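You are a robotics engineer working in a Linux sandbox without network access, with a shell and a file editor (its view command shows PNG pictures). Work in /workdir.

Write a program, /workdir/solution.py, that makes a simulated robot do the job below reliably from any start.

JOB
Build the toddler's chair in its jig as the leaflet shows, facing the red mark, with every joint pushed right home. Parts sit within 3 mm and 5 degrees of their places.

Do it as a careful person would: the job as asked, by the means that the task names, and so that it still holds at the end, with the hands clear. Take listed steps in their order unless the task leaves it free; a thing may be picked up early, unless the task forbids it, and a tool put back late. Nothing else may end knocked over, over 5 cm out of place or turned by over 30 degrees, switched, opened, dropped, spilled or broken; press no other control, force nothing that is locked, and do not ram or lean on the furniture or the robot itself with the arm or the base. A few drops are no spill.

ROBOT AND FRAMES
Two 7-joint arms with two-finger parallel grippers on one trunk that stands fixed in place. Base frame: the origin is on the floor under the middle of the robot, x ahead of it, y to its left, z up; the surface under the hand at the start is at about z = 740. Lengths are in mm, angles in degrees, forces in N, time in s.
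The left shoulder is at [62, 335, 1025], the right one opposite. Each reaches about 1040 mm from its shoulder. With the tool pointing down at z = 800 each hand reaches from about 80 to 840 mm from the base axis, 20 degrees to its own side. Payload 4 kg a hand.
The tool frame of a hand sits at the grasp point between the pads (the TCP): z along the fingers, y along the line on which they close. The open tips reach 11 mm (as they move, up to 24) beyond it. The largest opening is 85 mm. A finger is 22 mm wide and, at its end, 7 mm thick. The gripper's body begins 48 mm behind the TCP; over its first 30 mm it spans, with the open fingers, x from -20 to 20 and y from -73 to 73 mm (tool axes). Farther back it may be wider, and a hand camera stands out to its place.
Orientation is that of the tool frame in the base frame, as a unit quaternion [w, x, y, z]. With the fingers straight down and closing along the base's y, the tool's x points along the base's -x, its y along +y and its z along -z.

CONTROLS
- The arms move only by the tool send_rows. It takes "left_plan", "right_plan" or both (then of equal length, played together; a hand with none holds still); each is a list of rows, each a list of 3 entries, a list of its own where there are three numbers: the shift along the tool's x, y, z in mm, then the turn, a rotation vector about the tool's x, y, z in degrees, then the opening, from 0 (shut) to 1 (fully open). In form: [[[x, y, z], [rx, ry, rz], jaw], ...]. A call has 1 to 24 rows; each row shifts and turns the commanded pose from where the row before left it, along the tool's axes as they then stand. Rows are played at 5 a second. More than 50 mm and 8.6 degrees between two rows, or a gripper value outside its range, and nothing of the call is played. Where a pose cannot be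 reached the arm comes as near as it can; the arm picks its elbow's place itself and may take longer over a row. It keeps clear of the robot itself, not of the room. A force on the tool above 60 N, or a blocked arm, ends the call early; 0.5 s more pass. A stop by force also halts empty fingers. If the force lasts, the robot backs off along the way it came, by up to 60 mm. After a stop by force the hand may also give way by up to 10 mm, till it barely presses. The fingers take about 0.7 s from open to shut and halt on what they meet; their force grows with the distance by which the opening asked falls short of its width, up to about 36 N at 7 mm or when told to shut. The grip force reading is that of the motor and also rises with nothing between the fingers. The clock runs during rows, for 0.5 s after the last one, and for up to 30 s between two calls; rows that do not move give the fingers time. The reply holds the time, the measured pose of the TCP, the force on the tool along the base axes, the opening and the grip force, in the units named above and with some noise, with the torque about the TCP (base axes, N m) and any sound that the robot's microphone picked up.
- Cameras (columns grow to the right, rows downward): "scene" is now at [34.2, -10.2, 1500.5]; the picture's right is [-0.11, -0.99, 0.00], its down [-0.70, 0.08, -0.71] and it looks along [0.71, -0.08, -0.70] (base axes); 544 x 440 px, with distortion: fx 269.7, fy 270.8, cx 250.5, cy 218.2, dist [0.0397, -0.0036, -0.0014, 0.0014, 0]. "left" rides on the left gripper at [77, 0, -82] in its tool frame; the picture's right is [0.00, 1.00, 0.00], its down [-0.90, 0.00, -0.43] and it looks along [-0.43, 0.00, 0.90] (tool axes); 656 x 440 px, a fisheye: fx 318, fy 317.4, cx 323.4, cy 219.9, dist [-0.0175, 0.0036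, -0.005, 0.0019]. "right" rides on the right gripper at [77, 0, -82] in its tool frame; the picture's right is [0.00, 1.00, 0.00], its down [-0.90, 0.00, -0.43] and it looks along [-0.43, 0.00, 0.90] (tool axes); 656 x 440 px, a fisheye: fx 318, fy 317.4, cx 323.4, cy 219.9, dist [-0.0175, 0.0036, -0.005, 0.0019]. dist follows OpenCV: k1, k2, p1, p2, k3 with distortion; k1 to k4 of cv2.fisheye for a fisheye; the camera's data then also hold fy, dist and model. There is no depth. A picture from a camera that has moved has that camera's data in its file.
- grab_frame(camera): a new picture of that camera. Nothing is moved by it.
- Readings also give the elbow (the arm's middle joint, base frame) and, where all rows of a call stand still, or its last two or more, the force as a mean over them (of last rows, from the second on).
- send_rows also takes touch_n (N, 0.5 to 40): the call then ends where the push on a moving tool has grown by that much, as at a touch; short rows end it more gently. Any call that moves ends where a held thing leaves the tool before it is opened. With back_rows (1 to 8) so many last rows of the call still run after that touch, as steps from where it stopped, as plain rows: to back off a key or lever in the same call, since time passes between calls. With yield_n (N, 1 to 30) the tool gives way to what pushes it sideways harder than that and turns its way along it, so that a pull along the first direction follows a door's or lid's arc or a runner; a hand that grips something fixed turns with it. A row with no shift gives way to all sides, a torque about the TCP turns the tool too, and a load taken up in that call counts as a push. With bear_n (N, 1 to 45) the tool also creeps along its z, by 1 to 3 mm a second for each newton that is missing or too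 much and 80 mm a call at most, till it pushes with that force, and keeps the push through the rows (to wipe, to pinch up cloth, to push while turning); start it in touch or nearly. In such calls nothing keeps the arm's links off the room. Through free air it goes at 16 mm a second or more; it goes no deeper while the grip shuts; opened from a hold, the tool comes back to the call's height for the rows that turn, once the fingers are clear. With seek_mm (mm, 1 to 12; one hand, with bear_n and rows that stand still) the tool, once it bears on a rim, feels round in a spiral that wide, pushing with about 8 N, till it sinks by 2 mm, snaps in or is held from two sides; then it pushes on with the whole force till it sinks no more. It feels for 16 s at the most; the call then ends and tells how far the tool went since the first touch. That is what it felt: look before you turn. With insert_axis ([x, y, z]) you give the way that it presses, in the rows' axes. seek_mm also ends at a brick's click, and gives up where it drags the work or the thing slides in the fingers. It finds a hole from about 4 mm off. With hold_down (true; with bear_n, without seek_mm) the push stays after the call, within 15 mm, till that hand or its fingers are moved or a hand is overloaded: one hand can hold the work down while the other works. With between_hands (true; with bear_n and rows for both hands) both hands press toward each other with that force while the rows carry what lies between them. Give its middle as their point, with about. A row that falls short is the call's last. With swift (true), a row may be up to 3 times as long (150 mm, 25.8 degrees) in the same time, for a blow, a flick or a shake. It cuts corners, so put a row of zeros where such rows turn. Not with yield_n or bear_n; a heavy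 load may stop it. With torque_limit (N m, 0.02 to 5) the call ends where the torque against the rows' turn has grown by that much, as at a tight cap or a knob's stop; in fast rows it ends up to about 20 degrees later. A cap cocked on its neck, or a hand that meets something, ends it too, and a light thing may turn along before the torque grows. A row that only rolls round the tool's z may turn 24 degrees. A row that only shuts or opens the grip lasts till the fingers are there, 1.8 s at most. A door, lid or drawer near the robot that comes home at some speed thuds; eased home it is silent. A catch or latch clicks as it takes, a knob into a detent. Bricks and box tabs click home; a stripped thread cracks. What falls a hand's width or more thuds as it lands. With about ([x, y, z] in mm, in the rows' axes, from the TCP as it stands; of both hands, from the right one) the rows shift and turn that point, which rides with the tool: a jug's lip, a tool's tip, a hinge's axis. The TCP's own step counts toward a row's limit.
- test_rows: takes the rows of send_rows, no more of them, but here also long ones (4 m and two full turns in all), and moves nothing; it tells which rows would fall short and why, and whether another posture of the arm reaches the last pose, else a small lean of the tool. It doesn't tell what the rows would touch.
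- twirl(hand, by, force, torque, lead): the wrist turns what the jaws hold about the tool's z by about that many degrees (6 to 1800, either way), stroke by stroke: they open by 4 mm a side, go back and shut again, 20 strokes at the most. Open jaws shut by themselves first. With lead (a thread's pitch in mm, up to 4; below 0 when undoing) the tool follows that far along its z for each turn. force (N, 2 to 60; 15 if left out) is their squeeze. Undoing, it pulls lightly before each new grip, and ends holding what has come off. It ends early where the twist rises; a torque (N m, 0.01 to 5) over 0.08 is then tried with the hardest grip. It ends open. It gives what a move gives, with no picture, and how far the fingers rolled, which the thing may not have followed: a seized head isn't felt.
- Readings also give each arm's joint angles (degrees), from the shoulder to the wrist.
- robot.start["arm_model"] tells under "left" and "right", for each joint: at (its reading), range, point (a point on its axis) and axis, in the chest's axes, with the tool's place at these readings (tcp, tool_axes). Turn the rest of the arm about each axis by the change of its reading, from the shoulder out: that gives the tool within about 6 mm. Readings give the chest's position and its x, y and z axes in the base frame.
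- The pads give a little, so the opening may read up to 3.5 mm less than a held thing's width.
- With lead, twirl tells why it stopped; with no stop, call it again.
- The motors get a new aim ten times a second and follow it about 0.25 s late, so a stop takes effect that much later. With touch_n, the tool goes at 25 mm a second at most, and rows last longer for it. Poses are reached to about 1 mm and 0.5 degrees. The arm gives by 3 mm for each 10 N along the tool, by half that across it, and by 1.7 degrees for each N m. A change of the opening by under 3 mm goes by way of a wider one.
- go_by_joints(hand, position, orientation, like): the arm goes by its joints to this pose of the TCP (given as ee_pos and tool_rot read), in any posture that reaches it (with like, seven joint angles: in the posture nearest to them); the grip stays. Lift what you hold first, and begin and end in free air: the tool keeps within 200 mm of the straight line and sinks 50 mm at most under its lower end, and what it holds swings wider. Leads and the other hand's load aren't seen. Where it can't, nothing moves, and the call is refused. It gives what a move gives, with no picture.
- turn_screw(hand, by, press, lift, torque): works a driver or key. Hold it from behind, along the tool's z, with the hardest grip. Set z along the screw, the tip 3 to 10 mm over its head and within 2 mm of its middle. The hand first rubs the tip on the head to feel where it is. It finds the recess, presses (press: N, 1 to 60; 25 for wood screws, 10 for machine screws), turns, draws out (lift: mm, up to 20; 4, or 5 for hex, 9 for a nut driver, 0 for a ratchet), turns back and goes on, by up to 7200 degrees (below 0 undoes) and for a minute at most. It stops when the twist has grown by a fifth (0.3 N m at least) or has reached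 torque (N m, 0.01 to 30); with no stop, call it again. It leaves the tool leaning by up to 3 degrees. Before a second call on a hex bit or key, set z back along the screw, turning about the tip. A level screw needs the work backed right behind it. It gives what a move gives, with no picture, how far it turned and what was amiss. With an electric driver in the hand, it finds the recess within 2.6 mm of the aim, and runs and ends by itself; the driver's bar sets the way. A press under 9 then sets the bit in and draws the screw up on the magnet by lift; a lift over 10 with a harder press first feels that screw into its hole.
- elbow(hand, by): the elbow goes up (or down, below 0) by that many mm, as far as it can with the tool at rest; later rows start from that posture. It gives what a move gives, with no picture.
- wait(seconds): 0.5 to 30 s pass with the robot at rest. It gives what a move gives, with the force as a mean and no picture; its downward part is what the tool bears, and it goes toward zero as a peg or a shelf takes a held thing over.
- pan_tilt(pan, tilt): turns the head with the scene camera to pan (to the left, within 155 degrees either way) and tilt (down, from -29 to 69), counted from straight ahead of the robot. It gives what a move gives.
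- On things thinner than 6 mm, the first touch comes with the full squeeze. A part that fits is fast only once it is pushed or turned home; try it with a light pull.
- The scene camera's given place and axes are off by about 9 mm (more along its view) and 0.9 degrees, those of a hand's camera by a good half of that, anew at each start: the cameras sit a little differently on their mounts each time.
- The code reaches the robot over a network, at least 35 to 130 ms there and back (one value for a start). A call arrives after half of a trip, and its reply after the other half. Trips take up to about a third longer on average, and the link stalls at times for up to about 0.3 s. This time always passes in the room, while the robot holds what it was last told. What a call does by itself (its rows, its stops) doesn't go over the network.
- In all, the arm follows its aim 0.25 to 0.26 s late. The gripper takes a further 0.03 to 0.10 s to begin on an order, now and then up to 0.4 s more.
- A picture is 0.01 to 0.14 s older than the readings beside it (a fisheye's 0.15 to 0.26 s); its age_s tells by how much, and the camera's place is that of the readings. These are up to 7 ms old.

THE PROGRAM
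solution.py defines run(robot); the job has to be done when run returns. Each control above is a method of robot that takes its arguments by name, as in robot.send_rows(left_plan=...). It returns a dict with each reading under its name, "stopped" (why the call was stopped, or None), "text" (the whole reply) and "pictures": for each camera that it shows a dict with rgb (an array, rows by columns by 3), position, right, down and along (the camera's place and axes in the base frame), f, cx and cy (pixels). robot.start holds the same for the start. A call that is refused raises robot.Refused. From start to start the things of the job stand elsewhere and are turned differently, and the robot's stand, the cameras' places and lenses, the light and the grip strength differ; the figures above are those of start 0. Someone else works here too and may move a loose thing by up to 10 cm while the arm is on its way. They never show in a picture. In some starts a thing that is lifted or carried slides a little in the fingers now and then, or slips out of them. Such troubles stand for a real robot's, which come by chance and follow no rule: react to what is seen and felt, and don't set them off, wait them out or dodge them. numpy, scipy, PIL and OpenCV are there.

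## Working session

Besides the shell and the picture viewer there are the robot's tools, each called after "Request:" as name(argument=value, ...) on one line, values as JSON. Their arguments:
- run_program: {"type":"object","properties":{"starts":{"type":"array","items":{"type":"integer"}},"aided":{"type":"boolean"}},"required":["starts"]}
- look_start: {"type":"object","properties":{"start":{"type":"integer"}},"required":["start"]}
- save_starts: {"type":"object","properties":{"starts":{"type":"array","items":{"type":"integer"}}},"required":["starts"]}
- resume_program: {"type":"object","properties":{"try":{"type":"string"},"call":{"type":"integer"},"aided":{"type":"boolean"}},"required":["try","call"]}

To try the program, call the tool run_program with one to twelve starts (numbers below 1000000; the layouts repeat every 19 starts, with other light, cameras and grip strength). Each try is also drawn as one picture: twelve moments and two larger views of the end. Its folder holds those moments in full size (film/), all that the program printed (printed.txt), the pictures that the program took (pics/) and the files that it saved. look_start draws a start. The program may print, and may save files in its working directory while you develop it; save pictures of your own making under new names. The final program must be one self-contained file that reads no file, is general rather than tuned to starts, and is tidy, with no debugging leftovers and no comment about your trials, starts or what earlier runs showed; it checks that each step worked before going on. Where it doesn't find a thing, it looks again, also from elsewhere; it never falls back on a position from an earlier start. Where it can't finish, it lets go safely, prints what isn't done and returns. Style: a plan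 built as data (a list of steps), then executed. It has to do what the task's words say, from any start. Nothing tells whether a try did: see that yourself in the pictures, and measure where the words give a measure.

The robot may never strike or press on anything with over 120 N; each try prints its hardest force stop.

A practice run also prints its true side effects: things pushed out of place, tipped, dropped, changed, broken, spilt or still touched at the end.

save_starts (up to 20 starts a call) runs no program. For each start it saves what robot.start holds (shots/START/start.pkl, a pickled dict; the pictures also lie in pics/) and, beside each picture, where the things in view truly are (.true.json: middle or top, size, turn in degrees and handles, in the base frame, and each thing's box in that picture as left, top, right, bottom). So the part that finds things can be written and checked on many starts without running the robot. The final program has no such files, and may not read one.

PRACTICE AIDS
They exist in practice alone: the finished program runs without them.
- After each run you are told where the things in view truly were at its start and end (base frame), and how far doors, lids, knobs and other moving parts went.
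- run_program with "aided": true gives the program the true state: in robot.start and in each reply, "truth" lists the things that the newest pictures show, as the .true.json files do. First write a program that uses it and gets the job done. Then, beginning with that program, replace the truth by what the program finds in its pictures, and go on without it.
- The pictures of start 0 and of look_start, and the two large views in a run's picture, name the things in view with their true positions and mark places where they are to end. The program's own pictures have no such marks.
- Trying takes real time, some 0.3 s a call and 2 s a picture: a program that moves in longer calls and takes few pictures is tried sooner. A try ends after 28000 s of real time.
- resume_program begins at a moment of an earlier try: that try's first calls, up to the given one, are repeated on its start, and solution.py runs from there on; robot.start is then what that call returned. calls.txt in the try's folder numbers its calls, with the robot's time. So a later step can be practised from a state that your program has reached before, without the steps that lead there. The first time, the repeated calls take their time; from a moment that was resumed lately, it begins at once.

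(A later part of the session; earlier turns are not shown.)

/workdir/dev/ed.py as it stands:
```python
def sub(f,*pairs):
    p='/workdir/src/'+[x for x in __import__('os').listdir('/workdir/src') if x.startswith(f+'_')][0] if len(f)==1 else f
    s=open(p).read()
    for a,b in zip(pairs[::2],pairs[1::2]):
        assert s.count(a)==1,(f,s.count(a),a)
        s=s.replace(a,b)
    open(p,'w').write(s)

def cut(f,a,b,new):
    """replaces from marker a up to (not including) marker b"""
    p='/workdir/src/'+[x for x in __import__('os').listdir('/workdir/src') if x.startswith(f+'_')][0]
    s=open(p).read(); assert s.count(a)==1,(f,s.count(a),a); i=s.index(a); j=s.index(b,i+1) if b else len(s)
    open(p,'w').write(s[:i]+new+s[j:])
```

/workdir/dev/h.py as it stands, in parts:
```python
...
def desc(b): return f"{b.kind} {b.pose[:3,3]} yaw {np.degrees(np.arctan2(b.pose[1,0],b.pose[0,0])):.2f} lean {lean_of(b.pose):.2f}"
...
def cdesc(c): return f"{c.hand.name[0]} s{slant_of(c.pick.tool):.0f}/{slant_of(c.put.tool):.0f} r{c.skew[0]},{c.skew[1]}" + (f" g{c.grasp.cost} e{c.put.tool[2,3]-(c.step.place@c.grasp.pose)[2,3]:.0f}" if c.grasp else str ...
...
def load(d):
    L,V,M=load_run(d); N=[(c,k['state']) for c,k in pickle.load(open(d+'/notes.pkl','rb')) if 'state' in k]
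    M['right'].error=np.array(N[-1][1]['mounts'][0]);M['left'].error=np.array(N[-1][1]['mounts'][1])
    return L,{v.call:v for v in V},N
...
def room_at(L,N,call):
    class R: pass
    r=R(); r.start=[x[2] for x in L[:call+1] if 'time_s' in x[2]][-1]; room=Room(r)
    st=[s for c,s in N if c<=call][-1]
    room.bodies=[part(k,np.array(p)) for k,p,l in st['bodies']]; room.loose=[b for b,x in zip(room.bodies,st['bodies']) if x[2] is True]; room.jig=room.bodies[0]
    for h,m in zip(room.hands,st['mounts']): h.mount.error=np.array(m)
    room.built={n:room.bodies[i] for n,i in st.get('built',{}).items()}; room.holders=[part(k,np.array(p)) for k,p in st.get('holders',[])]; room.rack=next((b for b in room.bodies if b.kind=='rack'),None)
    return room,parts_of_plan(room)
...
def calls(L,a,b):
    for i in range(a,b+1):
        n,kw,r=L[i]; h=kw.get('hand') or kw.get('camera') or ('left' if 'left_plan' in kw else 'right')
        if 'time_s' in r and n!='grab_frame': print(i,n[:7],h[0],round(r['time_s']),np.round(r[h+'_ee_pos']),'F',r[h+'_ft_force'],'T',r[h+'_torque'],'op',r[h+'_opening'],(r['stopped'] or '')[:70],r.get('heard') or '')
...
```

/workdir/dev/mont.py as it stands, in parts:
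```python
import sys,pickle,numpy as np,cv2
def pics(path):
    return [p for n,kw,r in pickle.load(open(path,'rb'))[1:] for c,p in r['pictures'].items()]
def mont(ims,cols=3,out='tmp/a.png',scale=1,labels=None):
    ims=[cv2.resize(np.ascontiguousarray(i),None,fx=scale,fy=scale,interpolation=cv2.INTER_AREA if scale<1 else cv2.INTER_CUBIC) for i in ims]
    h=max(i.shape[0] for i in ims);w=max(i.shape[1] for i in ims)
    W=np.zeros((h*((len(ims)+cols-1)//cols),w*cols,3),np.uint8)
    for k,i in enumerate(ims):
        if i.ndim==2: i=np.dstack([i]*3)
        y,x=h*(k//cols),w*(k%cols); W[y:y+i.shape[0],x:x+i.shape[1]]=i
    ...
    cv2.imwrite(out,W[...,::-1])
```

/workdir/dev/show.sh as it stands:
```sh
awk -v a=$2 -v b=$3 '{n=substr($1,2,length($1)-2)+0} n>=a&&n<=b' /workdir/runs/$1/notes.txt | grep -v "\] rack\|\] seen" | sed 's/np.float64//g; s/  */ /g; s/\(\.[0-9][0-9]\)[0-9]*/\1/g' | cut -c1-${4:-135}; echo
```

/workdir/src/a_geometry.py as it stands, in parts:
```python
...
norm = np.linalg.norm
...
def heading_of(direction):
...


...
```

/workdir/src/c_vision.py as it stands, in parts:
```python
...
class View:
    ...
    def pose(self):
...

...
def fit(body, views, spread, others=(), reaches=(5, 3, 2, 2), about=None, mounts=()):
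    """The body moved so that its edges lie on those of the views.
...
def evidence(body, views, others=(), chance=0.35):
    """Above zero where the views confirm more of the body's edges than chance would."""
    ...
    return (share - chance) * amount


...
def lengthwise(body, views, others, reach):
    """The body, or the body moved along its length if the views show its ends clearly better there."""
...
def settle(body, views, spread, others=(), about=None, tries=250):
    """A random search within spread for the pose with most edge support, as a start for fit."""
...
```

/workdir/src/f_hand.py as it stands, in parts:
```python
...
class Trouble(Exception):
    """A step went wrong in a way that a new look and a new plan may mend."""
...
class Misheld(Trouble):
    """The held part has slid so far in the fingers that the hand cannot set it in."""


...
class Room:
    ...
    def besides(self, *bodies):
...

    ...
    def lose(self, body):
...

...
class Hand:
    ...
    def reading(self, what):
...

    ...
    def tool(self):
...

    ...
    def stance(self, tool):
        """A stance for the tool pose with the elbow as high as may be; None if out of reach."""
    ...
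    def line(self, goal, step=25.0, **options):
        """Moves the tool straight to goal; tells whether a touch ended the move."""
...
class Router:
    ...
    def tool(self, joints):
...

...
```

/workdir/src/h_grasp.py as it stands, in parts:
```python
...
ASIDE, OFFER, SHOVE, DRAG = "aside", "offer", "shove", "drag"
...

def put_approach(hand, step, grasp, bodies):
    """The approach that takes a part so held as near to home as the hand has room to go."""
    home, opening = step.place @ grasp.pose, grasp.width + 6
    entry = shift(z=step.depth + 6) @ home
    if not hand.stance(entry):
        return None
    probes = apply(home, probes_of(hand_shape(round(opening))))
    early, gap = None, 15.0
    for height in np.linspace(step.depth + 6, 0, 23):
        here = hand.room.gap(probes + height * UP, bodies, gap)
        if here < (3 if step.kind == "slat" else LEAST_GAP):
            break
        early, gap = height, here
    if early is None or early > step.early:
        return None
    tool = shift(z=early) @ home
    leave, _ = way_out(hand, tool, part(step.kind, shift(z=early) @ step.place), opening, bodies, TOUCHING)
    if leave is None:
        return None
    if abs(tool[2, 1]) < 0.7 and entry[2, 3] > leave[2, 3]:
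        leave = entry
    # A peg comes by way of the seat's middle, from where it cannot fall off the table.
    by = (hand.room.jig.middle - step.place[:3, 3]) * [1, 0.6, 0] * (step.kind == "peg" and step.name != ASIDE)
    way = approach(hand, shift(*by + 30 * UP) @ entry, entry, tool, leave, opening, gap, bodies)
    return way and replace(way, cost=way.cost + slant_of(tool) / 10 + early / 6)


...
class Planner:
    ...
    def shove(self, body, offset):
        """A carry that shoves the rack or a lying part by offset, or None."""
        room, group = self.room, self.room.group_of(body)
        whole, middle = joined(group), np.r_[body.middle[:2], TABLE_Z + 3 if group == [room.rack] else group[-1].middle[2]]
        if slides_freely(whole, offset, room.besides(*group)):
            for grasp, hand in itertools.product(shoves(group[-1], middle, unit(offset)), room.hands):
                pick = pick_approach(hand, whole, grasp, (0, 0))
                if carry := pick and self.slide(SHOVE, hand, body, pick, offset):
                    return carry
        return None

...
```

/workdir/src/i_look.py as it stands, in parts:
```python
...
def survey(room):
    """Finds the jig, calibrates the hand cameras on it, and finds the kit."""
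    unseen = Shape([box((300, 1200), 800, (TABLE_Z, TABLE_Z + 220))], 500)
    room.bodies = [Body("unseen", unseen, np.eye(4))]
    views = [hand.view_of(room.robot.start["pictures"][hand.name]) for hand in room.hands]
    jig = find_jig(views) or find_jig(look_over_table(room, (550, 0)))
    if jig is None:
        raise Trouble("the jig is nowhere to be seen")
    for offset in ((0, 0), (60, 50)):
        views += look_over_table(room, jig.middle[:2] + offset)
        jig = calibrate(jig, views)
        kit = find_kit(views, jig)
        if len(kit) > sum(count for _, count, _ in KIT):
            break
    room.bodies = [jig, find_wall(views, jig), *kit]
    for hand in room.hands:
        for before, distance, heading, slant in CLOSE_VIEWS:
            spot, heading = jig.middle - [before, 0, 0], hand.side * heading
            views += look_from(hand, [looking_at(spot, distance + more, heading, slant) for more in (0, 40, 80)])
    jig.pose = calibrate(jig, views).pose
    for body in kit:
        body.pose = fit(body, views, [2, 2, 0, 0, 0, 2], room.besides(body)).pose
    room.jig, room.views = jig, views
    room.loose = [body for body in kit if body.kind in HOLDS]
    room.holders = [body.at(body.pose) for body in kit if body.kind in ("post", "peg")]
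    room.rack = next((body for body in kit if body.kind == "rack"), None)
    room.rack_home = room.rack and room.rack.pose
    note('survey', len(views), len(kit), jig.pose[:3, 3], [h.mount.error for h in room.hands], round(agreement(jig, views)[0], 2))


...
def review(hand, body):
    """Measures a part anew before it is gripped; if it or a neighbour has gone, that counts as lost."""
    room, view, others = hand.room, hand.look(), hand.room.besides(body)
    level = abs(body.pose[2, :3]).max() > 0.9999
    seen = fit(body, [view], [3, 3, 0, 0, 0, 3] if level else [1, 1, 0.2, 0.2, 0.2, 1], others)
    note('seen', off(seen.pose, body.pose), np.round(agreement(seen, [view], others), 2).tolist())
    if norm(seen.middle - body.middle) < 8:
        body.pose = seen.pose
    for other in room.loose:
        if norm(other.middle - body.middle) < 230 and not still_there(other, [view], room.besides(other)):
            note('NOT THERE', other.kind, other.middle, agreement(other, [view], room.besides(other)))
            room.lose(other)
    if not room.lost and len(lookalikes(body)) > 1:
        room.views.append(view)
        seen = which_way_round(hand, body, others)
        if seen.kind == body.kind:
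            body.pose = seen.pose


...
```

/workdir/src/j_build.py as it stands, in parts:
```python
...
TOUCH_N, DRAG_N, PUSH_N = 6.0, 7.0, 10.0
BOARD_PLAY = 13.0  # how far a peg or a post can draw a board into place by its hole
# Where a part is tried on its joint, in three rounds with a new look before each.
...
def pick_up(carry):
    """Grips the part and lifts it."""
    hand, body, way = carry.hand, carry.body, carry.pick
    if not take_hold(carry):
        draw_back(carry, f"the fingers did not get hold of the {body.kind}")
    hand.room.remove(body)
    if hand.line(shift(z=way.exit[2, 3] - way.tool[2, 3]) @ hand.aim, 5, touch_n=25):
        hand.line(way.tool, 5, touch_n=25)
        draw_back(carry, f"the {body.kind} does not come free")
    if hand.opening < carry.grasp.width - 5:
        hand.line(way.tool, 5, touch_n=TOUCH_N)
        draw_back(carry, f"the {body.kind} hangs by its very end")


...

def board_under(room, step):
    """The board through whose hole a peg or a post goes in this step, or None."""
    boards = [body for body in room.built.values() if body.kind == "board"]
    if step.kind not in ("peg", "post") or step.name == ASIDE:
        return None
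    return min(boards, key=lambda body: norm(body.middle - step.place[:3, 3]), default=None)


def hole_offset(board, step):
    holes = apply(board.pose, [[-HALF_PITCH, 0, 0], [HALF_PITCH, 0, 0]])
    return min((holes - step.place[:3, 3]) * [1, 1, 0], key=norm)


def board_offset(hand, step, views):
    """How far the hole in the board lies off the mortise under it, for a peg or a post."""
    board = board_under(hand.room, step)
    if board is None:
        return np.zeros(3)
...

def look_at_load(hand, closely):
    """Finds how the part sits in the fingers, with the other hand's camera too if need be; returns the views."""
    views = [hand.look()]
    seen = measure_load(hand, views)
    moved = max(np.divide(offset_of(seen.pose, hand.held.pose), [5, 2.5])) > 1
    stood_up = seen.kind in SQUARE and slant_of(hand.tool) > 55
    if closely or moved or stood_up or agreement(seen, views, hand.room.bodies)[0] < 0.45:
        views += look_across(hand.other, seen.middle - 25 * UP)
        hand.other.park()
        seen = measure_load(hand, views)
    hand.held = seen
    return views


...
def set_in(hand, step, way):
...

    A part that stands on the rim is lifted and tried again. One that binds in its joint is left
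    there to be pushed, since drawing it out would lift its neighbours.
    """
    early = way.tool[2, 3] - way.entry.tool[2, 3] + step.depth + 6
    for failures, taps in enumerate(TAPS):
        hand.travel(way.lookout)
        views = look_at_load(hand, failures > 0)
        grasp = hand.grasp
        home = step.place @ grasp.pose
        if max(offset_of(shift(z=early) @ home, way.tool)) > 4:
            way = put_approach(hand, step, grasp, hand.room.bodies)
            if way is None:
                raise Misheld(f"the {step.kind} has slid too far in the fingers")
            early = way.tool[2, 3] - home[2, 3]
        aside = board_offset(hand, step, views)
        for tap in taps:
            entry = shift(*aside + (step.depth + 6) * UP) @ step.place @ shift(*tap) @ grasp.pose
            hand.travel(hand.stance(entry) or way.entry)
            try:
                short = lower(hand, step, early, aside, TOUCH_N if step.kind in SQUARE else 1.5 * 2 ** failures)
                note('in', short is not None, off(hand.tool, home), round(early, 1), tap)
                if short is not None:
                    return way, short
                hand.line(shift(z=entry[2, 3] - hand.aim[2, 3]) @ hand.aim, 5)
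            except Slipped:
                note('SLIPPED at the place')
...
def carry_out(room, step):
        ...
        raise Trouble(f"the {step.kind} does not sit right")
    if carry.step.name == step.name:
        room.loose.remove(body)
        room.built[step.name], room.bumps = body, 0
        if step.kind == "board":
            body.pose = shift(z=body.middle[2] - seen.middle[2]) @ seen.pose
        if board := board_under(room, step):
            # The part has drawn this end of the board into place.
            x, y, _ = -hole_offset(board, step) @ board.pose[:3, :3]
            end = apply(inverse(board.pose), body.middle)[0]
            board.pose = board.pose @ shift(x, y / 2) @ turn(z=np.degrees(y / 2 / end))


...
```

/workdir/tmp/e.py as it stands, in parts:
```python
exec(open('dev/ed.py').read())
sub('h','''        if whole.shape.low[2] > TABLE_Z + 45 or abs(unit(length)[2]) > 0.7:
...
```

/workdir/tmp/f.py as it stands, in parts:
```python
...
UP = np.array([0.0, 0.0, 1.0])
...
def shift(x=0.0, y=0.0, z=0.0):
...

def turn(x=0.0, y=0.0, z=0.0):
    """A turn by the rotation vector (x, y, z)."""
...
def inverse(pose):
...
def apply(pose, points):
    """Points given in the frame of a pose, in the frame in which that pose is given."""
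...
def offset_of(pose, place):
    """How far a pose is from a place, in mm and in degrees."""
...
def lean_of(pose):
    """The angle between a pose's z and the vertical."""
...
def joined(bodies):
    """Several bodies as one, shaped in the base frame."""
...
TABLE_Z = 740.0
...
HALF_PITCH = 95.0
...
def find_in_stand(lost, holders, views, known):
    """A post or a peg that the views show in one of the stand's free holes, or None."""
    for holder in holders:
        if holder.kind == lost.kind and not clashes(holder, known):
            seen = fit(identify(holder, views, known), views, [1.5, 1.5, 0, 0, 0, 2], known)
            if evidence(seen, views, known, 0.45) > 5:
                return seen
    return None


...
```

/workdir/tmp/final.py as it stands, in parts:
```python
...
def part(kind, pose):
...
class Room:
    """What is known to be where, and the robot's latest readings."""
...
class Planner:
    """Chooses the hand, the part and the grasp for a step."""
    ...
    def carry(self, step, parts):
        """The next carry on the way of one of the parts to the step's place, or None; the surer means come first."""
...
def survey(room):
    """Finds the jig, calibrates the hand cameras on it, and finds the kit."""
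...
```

View /workdir/runs/039_start89/film.png

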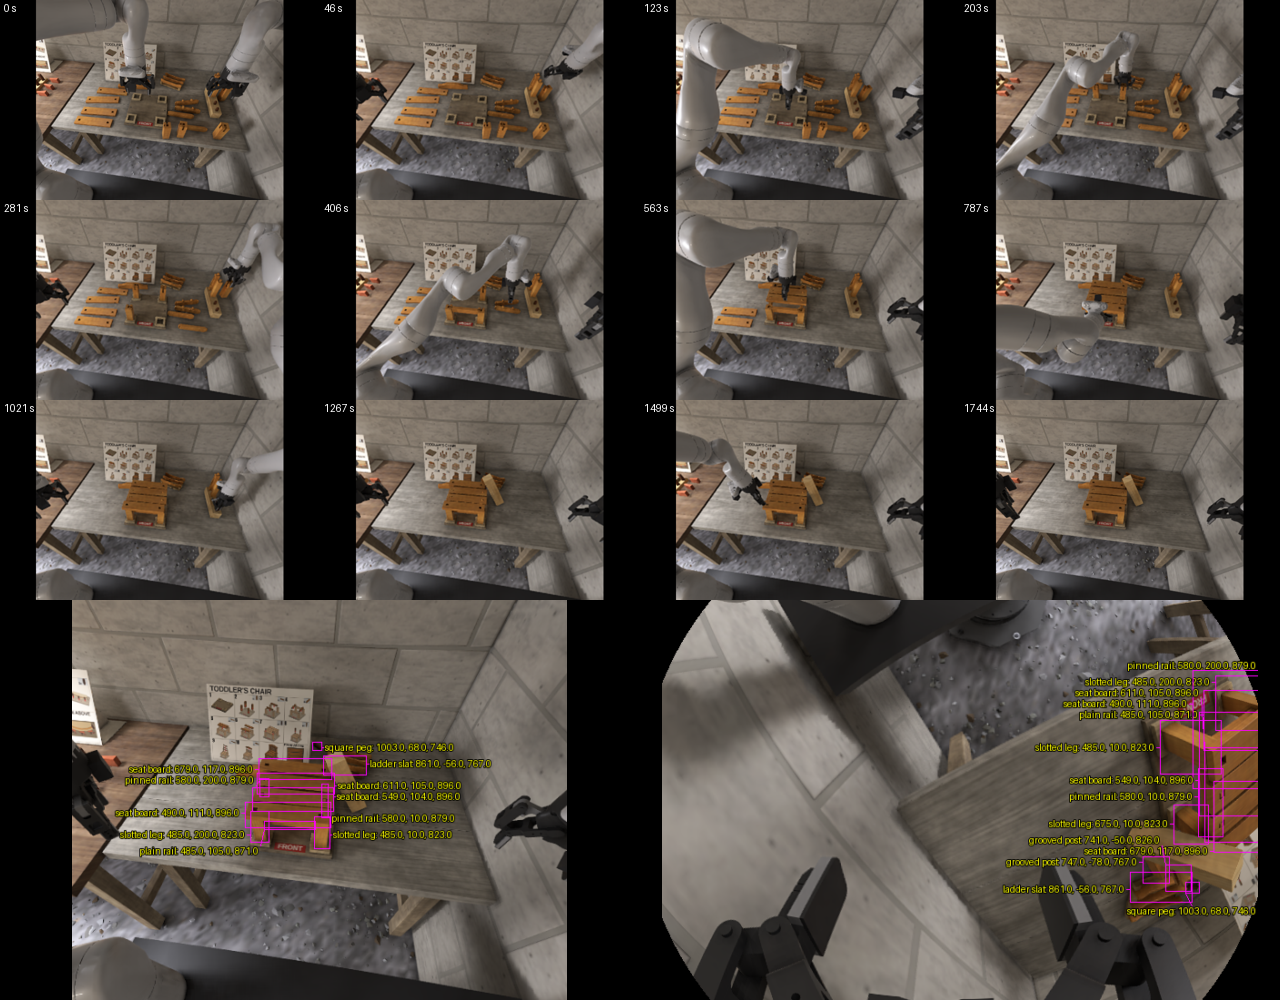

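```bash
cd /workdir && export OMP_NUM_THREADS=1 && python - <<'E'
exec(open('dev/h.py').read())
d='runs/039_start89'; L,V,N=load(d); calls(L,416,434); print(); calls(L,533,557)
for i in range(415,570):
    T=L[i][2].get('truth')
    if T and L[i][0]=='grab_frame': print(i,[(t['name'][-4:],t['centre'],t['yaw'],t['tilt']) for t in T if 'peg' in t['name']])
ks=[k for k in V if 415<=k<=421 or 533<=k<=562]; print(ks); mont([V[k].rgb for k in ks],3,labels=ks)
E
grep -h -A3 "== aside" runs/0[23]*/notes.txt | grep -c "held 1[12]\.\|held 2[78]\."
```

```text
416 go_by_j l 819 [ 286.  412. 1102.] F [0.8, 0.5, 0.5] T [-0.01, -0.01, -0.01] op 85.1  
417 go_by_j r 826 [ 601. -345.  914.] F [-0.7, -0.2, 0.9] T [0.01, 0.02, -0.02] op 85.2  
418 wait r 827 [ 601. -345.  915.] F [-0.4, 0.1, 0.4] T [0.02, 0.0, -0.04] op 85.2  
420 send_ro r 828 [ 601. -345.  915.] F [0.0, -1.0, 0.0] T [0.0, -0.02, 0.01] op 25.7  
421 go_by_j r 830 [ 600. -346.  856.] F [-0.9, -0.1, 0.0] T [-0.04, 0.01, 0.0] op 25.7  
422 send_ro r 832 [ 599. -345.  825.] F [0.0, -0.4, -0.7] T [0.02, 0.0, 0.04] op 25.7  
423 send_ro r 833 [ 600. -345.  825.] F [0.8, -0.9, 0.8] T [-0.02, -0.01, -0.03] op 11.9  
424 send_ro r 835 [ 600. -345.  869.] F [-0.3, -0.3, 0.5] T [-0.02, -0.02, 0.02] op 11.9  
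425 go_by_j r 837 [ 599. -346.  959.] F [-0.4, 0.3, 1.0] T [0.0, 0.01, 0.03] op 11.9  
426 go_by_j r 840 [550. 117. 999.] F [-0.3, 0.8, -0.1] T [0.0, 0.0, -0.02] op 11.9  
427 wait r 841 [550. 116. 999.] F [-0.3, -1.0, 0.0] T [0.01, 0.03, -0.02] op 11.9  
429 go_by_j r 843 [484. 200. 970.] F [-0.6, 0.1, 0.5] T [0.0, -0.01, 0.01] op 11.9  
430 send_ro r 845 [485. 200. 963.] F [-0.2, 0.2, 6.0] T [-0.07, 0.01, 0.0] op 11.9  
431 send_ro r 846 [485. 200. 963.] F [0.1, -1.0, 5.7] T [-0.04, 0.05, -0.01] op 11.9  
432 send_ro r 848 [485. 200. 963.] F [1.1, -0.1, 4.6] T [-0.02, 0.0, 0.01] op 11.9  
433 send_ro r 849 [485. 200. 963.] F [0.8, 0.6, 2.6] T [0.01, -0.01, 0.0] op 11.9  
434 send_ro r 850 [485. 200. 968.] F [-0.2, -0.2, 0.0] T [0.0, 0.01, -0.03] op 11.9  

533 go_by_j r 1008 [ 600. -346. 1017.] F [-0.6, 0.8, -0.1] T [0.0, 0.0, -0.02] op 11.9  
534 go_by_j r 1010 [ 600. -346.  887.] F [0.7, -0.3, 0.1] T [-0.02, 0.01, 0.0] op 11.9  
535 wait r 1011 [ 600. -346.  888.] F [-0.1, 0.3, 0.0] T [-0.02, 0.01, -0.03] op 11.9  
537 go_by_j r 1012 [ 600. -346.  857.] F [0.4, -0.8, -0.1] T [-0.01, -0.01, 0.03] op 11.9  
538 send_ro r 1015 [ 600. -345.  848.] F [-2.2, 1.2, 4.8] T [0.06, 0.12, -0.04] op 11.9  
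539 send_ro r 1017 [ 600. -346.  831.] F [-0.2, 0.0, -0.4] T [0.03, 0.02, -0.01] op 11.9  
540 send_ro r 1018 [ 600. -346.  825.] F [-3.7, 0.8, 8.1] T [-0.02, 0.12, 0.0] op 11.9  
541 send_ro r 1020 [ 600. -346.  825.] F [-3.2, -0.4, 8.5] T [0.05, 0.1, -0.02] op 11.9  
542 send_ro r 1021 [ 600. -346.  825.] F [-2.7, 1.2, 9.2] T [0.06, 0.1, -0.01] op 11.9  
543 send_ro r 1022 [ 600. -346.  825.] F [0.0, -0.3, 0.2] T [0.04, 0.0, 0.02] op 11.9  
544 send_ro r 1024 [ 600. -346.  825.] F [0.2, 0.5, -0.6] T [-0.01, 0.02, -0.03] op 17.5  
545 send_ro r 1025 [ 600. -346.  857.] F [-0.6, 0.3, -0.1] T [0.0, 0.01, -0.03] op 17.5  
546 go_by_j r 1028 [ 600. -346.  914.] F [-0.9, 0.4, 0.0] T [0.01, 0.0, 0.01] op 17.5  
547 send_ro r 1029 [ 601. -346.  914.] F [-0.4, -0.5, 0.0] T [0.02, -0.01, 0.0] op 84.5  
548 wait r 1030 [ 601. -346.  914.] F [0.2, -0.3, 0.1] T [-0.01, 0.01, -0.03] op 84.5  
550 send_ro r 1032 [ 601. -345.  914.] F [-0.5, 0.4, -0.2] T [-0.02, 0.0, -0.01] op 26.0  
551 go_by_j r 1033 [ 600. -346.  856.] F [1.1, -0.5, -1.0] T [0.02, -0.01, 0.0] op 26.2  
552 send_ro r 1035 [ 600. -346.  826.] F [0.6, 0.1, -0.8] T [-0.02, 0.03, 0.0] op 25.9  
553 send_ro r 1036 [ 600. -346.  826.] F [0.2, -0.6, -0.2] T [0.03, -0.01, -0.02] op 12.2  
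554 send_ro r 1039 [ 600. -346.  869.] F [-0.7, -1.2, -4.0] T [-0.06, 0.33, -0.04] op 12.2  
555 go_by_j r 1041 [ 600. -348.  959.] F [-1.0, -0.3, -4.8] T [-0.04, 0.38, 0.03] op 12.2  
556 go_by_j r 1044 [ 565.   94. 1002.] F [0.3, 1.4, 0.4] T [-0.07, -0.05, -0.03] op 0.0 stopped (right hand): the held thing left the tool; the commanded pose thud
557 go_by_j r 1048 [ 300. -330. 1102.] F [-0.3, -0.6, 0.5] T [0.01, 0.02, -0.02] op 0.0  
415 [(' peg', [600.0, -346.0, 793.0], -89.0, 0), (' peg', [655.0, -344.0, 793.0], -89.0, 0)]
419 [(' peg', [600.0, -346.0, 793.0], -89.0, 0), (' peg', [655.0, -344.0, 793.0], -89.0, 0)]
428 [(' peg', [550.0, 116.0, 967.0], -90.0, 1), (' peg', [655.0, -344.0, 793.0], -89.0, 0)]
461 [(' peg', [550.0, 116.0, 967.0], -90.0, 0), (' peg', [655.0, -344.0, 793.0], -89.0, 0)]
465 [(' peg', [550.0, 117.0, 967.0], -90.0, 0), (' peg', [655.0, -344.0, 793.0], -89.0, 0)]
499 [(' peg', [550.0, 117.0, 968.0], -90.0, 0), (' peg', [655.0, -344.0, 793.0], -89.0, 0)]
502 [(' peg', [550.0, 117.0, 968.0], -90.0, 0), (' peg', [655.0, -344.0, 793.0], -89.0, 0)]
536 [(' peg', [600.0, -346.0, 855.0], -82.0, 0), (' peg', [655.0, -344.0, 793.0], -89.0, 0)]
549 [(' peg', [600.0, -346.0, 793.0], -83.0, 0), (' peg', [655.0, -344.0, 793.0], -88.0, 0)]
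561 [(' peg', [666.0, -1.0, 938.0], -37.0, 104), (' peg', [680.0, -29.0, 893.0], -45.0, 100)]
564 [(' peg', [666.0, -1.0, 938.0], -37.0, 104), (' peg', [680.0, -29.0, 893.0], -45.0, 100)]
567 [(' peg', [666.0, -1.0, 938.0], -37.0, 104), (' peg', [680.0, -29.0, 893.0], -45.0, 100)]
[415, 419, 536, 549, 561]
5
```

```bash
cd /workdir && export OMP_NUM_THREADS=1 && sed -n 1,135p src/a_geometry.py | grep -n "def \|\"\"\"" ; python - <<'E'
exec(open('dev/h.py').read())
# force and torque just after each lift, and the yaw errors of pegs and posts
R=collections.defaultdict(list); Y=[]
for d in sorted(glob.glob('runs/03[13689]_*')+glob.glob('runs/029*')):
    L=pickle.load(open(d+'/log.pkl','rb'))
    for i,(n,kw,r) in enumerate(L):
        if kw.get('touch_n')==25:
            h='left' if 'left_plan' in kw else 'right'; R[round(r[h+'_opening']/2)*2].append((r[h+'_ft_force'][2],norm(r[h+'_torque']),d[5:],i))
    st=[k['state'] for c,k in pickle.load(open(d+'/notes.pkl','rb')) if 'state' in k][0]
    yaw=lambda p:heading_of(np.array(p)[:3,0]); s=[yaw(p) for k,p,l in st['bodies'] if k=='stand'][0]
    T=[t['yaw'] for t in L[0][2].get('truth',[]) if 'peg' in t['name']]
    Y.append([(yaw(p)-s+45)%90-45 for k,p,l in st['bodies'] if k in('post','peg')]+[(T[0]-s+45)%90-45 if T else 0])
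for k in sorted(R):
    a=np.array([x[:2] for x in R[k]]); print(k,len(a),'Fz',np.percentile(a[:,0],[0,5,50]),'T',np.percentile(a[:,1],[50,95,100]),[(x[0],round(float(x[1]),2),*x[2:]) for x in R[k] if x[0]<-2.6 or x[1]>0.2])
print(np.abs(Y).max(0),np.std(Y,0))
E
```

```text
1:"""Builds the toddler's chair in its jig, step by step as the leaflet shows.
9:"""
28:def shift(x=0.0, y=0.0, z=0.0):
34:def turn(x=0.0, y=0.0, z=0.0):
35:    """A turn by the rotation vector (x, y, z)."""
41:def nudge(six):
42:    """A shift by the first three numbers and a turn by the last three."""
46:def inverse(pose):
53:def apply(pose, points):
54:    """Points given in the frame of a pose, in the frame in which that pose is given."""
58:def turn_of(pose):
59:    """The rotation vector of a pose."""
63:def offset_of(pose, place):
64:    """How far a pose is from a place, in mm and in degrees."""
68:def lean_of(pose):
69:    """The angle between a pose's z and the vertical."""
73:def heading_of(direction):
77:def levelled(pose, z):
78:    """An upright pose at height z with the place and heading of the given one."""
82:def unit(vectors):
86:def by_cost(options):
87:    """Tuples in the order of their first entries, the least first."""
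91:def box(x, y, z):
92:    """Corners of a box; each span is (low, high) or a half width."""
97:def prism(outline, low, high):
98:    """Corners of an outline in x, y drawn out along z."""
102:def plank(outline, half):
103:    """Corners of an outline in x, z drawn out along y."""
107:def both_ends(piece):
108:    """A piece and its mirror image along x."""
113:    """A solid made of convex pieces, with points sampled along its edges and over its faces."""
115:    def __init__(self, pieces, spacing=2.5, rounding=1.2):
128:    def _heights(self, points):
129:        """Height of the points over every face, as [piece, face, point]."""
133:    def distance(self, points):
134:        """A lower bound of the distance to the solid, negative inside it."""
0 3 Fz [-0.8  -0.75 -0.3 ] T [0.04 0.04 0.04] []
8 72 Fz [-1.6  -1.24 -0.35] T [0.03 0.06 0.07] []
10 1 Fz [-0.5 -0.5 -0.5] T [0.02 0.02 0.02] []
12 75 Fz [-4.   -0.93  0.  ] T [0.03 0.06 0.34] [(-4.0, 0.34, '039_start89', 554)]
18 134 Fz [-2.2  -1.53 -0.8 ] T [0.03 0.05 0.08] []
24 31 Fz [-2.9  -2.35 -1.4 ] T [0.04 0.09 0.1 ] [(-2.9, 0.04, '031_start48', 723)]
28 68 Fz [-3.7 -1.7 -0.9] T [0.04 0.06 0.26] [(-3.7, 0.26, '031_start47', 673)]
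30 3 Fz [-1.4  -1.35 -0.9 ] T [0.06 0.08 0.08] []
34 22 Fz [-1.7  -1.7  -0.75] T [0.03 0.06 0.06] []
36 3 Fz [-0.9  -0.88 -0.7 ] T [0.03 0.07 0.08] []
38 147 Fz [-2.5 -2.1 -1.2] T [0.03 0.07 0.09] []
40 1 Fz [-1. -1. -1.] T [0.04 0.04 0.04] []
52 2 Fz [-2.   -2.   -1.95] T [0.03 0.04 0.04] []
56 144 Fz [-2.9 -2.2 -1.4] T [0.03 0.06 0.11] [(-2.9, 0.03, '033_start53', 483)]
[0.89 1.57 6.34 6.16 0.65] [0.38 0.46 2.73 3.1  0.29]
```

```bash
cd /workdir && export OMP_NUM_THREADS=1 && sh dev/show.sh 031_start47 600 700; python - <<'E'
exec(open('dev/h.py').read())
L=pickle.load(open('runs/031_start47/log.pkl','rb')); calls(L,670,677)
E
python - <<'E'
exec(open('dev/ed.py').read())
sub('i','''        body.pose = fit(body, views, [2, 2, 0, 0, 0, 2], room.besides(body)).pose
    room.jig, room.views = jig, views
''','''        body.pose = fit(body, views, [2, 2, 0, 0, 0, 2], room.besides(body)).pose
        if body.kind in ("post", "peg") and kit[0].kind == "stand":
            # Its square hole tells how such a part is turned better than its own short edges do.
            body.pose = body.pose @ turn(z=(heading_of((inverse(body.pose) @ kit[0].pose)[:3, 0]) + 45) % 90 - 45)
    room.jig, room.views = jig, views
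''',
'''    level = abs(body.pose[2, :3]).max() > 0.9999
    seen = fit(body, [view], [3, 3, 0, 0, 0, 3] if level else [1, 1, 0.2, 0.2, 0.2, 1], others)
''','''    level, yaw = abs(body.pose[2, :3]).max() > 0.9999, 3 * (body.kind != "peg" or lean_of(body.pose) > 45)
    seen = fit(body, [view], [3, 3, 0, 0, 0, yaw] if level else [1, 1, 0.2, 0.2, 0.2, 1], others)
''')
sub('d','''views, [1.5, 1.5, 0, 0, 0, 2], known)
            if evidence''','''views, [1.5, 1.5, 0, 0, 0, 0], known)
            if evidence''')
cut('j','def board_under(','def look_at_load(','''def check_board(hand, step, views):
    """Makes sure that a peg or a post can draw the board under it into place."""
    board = board_under(hand.room, step)
    if board and len(views) > 1:
        others = [hand.held, *hand.room.besides(board)]
        seen = fit(settle(board, views, [4, 4, 0, 0, 0, 1.5], others), views, [2, 2, 0, 0, 0, 1], others)
        seen = lengthwise(seen, views, others, 100)
        if evidence(seen, views, others) > evidence(board, views, others) + 10:
            board.pose = seen.pose
    if norm(hole_offset(hand.room, step)) > BOARD_PLAY + 1:
        hand.room.lose(board)
        raise Trouble("the board under it has shifted")


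''')
sub('h','''def put_approach(hand, step, grasp, bodies):''','''def board_under(room, step):
    """The board through whose hole a peg or a post goes in this step, or None."""
    if step.kind not in ("peg", "post") or step.name == ASIDE:
        return None
    boards = [body for body in room.built.values() if body.kind == "board"]
    return min(boards, key=lambda body: norm(body.middle - step.place[:3, 3]), default=None)


def hole_offset(room, step):
    """How far the hole in that board lies off the mortise under it."""
    if board := board_under(room, step):
        holes = apply(board.pose, [[-HALF_PITCH, 0, 0], [HALF_PITCH, 0, 0]])
        return min((holes - step.place[:3, 3]) * [1, 1, 0], key=norm)
    return np.zeros(3)


def put_approach(hand, step, grasp, bodies):''',
'''    if not hand.stance(entry):
        return None
    probes = apply(home''','''    if not (hand.stance(entry) and hand.stance(shift(*1.3 * hole_offset(hand.room, step)) @ entry)):
        return None
    probes = apply(home''')
sub('j','''        grasp = hand.grasp
        home = step.place @ grasp.pose
        if max(offset_of(shift(z=early) @ home, way.tool)) > 4:
            way = put_approach(hand, step, grasp, hand.room.bodies)
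            if way is None:
                raise Misheld(f"the {step.kind} has slid too far in the fingers")
            early = way.tool[2, 3] - home[2, 3]
        aside = board_offset(hand, step, views)
        for tap in taps:
            entry = shift(*aside + (step.depth + 6) * UP) @ step.place @ shift(*tap) @ grasp.pose
''','''        check_board(hand, step, views)
        grasp, aside = hand.grasp, hole_offset(hand.room, step)
        home, over_joint = step.place @ grasp.pose, shift(*aside + (step.depth + 6) * UP)
        if max(offset_of(shift(z=early) @ home, way.tool)) > 4 or not hand.stance(over_joint @ home):
            way = put_approach(hand, step, grasp, hand.room.bodies)
            if way is None:
                raise Misheld(f"the {step.kind} cannot be set in as the fingers hold it")
            early = way.tool[2, 3] - home[2, 3]
        for tap in taps:
            entry = over_joint @ step.place @ shift(*tap) @ grasp.pose
''',
'''            x, y, _ = -hole_offset(board, step) @ board.pose[:3, :3]''','''            x, y, _ = -hole_offset(room, step) @ board.pose[:3, :3]''',
'''    if hand.line(shift(z=way.exit[2, 3] - way.tool[2, 3]) @ hand.aim, 5, touch_n=25):
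        hand.line(way.tool, 5, touch_n=25)
''','''    held_back = hand.line(shift(z=way.exit[2, 3] - way.tool[2, 3]) @ hand.aim, 5, touch_n=25)
    if held_back or norm(hand.reading("torque")) > MOST_TORQUE and -hand.reading("ft_force")[2] > MOST_WEIGHT:
        hand.line(way.tool, 5, touch_n=25)
''',
'''BOARD_PLAY = 13.0''','''MOST_WEIGHT, MOST_TORQUE = 2.2, 0.18  # a hand that bears more has lifted something along with its part
BOARD_PLAY = 13.0''')
sub('f','''"""The held part has slid so far in the fingers that the hand cannot set it in."""''','''"""The hand cannot set the part in as it now sits in the fingers."""''')
sub('h','''        whole, middle = joined(group), np.r_[body.middle[:2], TABLE_Z + 3 if group == [room.rack] else group[-1].middle[2]]
''','''        height = TABLE_Z + 3 if group == [room.rack] else group[-1].middle[2]
        whole, middle = joined(group), np.r_[body.middle[:2], height]
''')
E
```

```text
[650] TROUBLE right post: a post is nowhere to be seen 
[650] == search post [ 693.5 -338.1 883.3]
[665] FOUND post [ 731.7 -522.2 760.2] [ 38.2 -184.1 -123.1] lean 83 [0.6, 536.28] true [-5.7 28.2 0.8] tilt 95
[665] == aside [ 731.7 -522.2 760.2] r s38/45 r0,0 g6 e0
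[677] let fall post [ 700.6 -495.2 863.1]
[677] TROUBLE right post: the post slipped out of the fingers 
[677] == search post [ 700.6 -495.2 803.1]

670 go_by_j r 1513 [ 734. -533.  810.] F [1.3, 0.6, -0.7] T [-0.03, 0.02, 0.02] op 42.1  
671 send_ro r 1515 [ 733. -533.  773.] F [0.5, -0.8, 0.2] T [-0.02, -0.02, 0.02] op 42.1  
672 send_ro r 1516 [ 733. -533.  773.] F [0.8, 0.0, 0.8] T [0.01, 0.01, -0.05] op 28.0  
673 send_ro r 1520 [ 733. -534.  831.] F [-0.2, 0.8, -3.7] T [-0.26, 0.03, 0.04] op 28.0  
674 go_by_j r 1522 [ 725. -515.  853.] F [0.8, 0.4, -0.8] T [0.41, -0.53, -0.19] op 30.2  
675 go_by_j r 1525 [ 717. -494.  868.] F [1.3, 3.9, -5.8] T [0.14, -1.04, -0.77] op 40.7  
676 send_ro r 1526 [ 717. -497.  869.] F [0.0, 0.2, -0.4] T [-0.02, 0.04, 0.01] op 48.5  
677 send_ro r 1528 [ 717. -497.  869.] F [0.5, 0.1, -0.4] T [0.0, 0.0, 0.03] op 0.0  
```

```bash
cd /workdir && export OMP_NUM_THREADS=1 && cat > dev/t60.py <<'E'
"""replays the survey and first review of a recorded try, and plans pegs and posts"""
exec(open('dev/h.py').read())
d='runs/039_start89'; L,V,N=load(d); views=list(V.values())
for v in views: v.mount.error=np.zeros(6)
class R: pass
r=R(); r.start=L[0][2]; room=Room(r)
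it=iter([views[2:11]]); look_over_table=lambda room,c: next(it)
it2=iter(views[11:17]); look_from=lambda h,t:[next(it2)]
for h in room.hands: h.view_of=(lambda p,h=h:[v for v in views[:2] if v.hand==h.name][0])
survey(room)
for b in room.bodies:
    if b.kind in('stand','peg','post'): print(desc(b))
room,steps=room_at(L,N,415)
for st in steps:
    if st.kind in ('peg','post'):
        k=Planner(room).carry(st,[b for b in room.loose if b.kind==st.kind]); print(st.name,hole_offset(room,st),cdesc(k))
        board=board_under(room,st); body=part(st.kind,st.place)
        x, y, _ = -hole_offset(room, st) @ board.pose[:3, :3]
        end = apply(inverse(board.pose), body.middle)[0]
        board.pose = board.pose @ shift(x, y / 2) @ turn(z=np.degrees(y / 2 / end)); print(hole_offset(room,st))
E
python dev/t60.py; python dev/t52.py 2 3; python dev/final.py | grep -v shadow; python -m pyflakes solution.py 2>/dev/null; grep -n "note(\|state_of\|truth\|start(room" solution.py
```

```text
2 2 [530.   5.] [ 754. -274.] 0 0 r0 r0 shove40 r0 l0 back 6 s
unused globals set()
2699 lines 130577 bytes
Traceback (most recent call last):
  File "/workdir/dev/t60.py", line 10, in <module>
    survey(room)
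    ~~~~~~^^^^^^
  File "/workdir/src/i_look.py", line 66, in survey
    views = [hand.view_of(room.robot.start["pictures"][hand.name]) for hand in room.hands]
             ~~~~~~~~~~~~^^^^^^^^^^^^^^^^^^^^^^^^^^^^^^^^^^^^^^^^^
  File "/workdir/dev/t60.py", line 9, in <lambda>
    for h in room.hands: h.view_of=(lambda p,h=h:[v for v in views[:2] if v.hand==h.name][0])
                                                 ~~~~~~~~~~~~~~~~~~~~~~~~~~~~~~~~~~~~~~~~^^^
IndexError: list index out of range
```

```bash
cd /workdir && export OMP_NUM_THREADS=1 && sed -i "s/L,V,N=load(d); views=list(V.values())/L,V,N=load(d); views=load_run(d)[1]/" dev/t60.py && python dev/t60.py; cp solution.py tmp/final_v2.py; cp -r src tmp/src_v2
```

```text
survey 17 23 [579.68 105.36 739.42] [array([0., 0., 0., 0., 0., 0.]), array([0., 0., 0., 0., 0., 0.])] 0.65
stand [ 697.29 -343.02  740.  ] yaw 1.55 lean 0.00
post [ 795.26 -340.47  746.  ] yaw 91.55 lean 0.00
post [ 730.31 -342.4   746.  ] yaw -88.45 lean 0.00
peg [ 655.54 -344.17  766.  ] yaw 1.55 lean 0.00
peg [ 600.48 -345.67  766.  ] yaw 1.55 lean 0.00
left peg [2.97 8.42 0.  ] r s7/7 r0,0 g1 e18
[-0.14 -0.02  0.  ]
right peg [3.88 0.03 0.  ] r s0/0 r0,0 g1 e18
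[0.   0.02 0.  ]
left post [ 3.31 -0.29  0.  ] r s45/45 r0,0 g0 e0
[ 0.   -0.01  0.  ]
right post [-3.83  0.02  0.  ] r s15/15 r0,0 g0 e0
[0.   0.02 0.  ]
```

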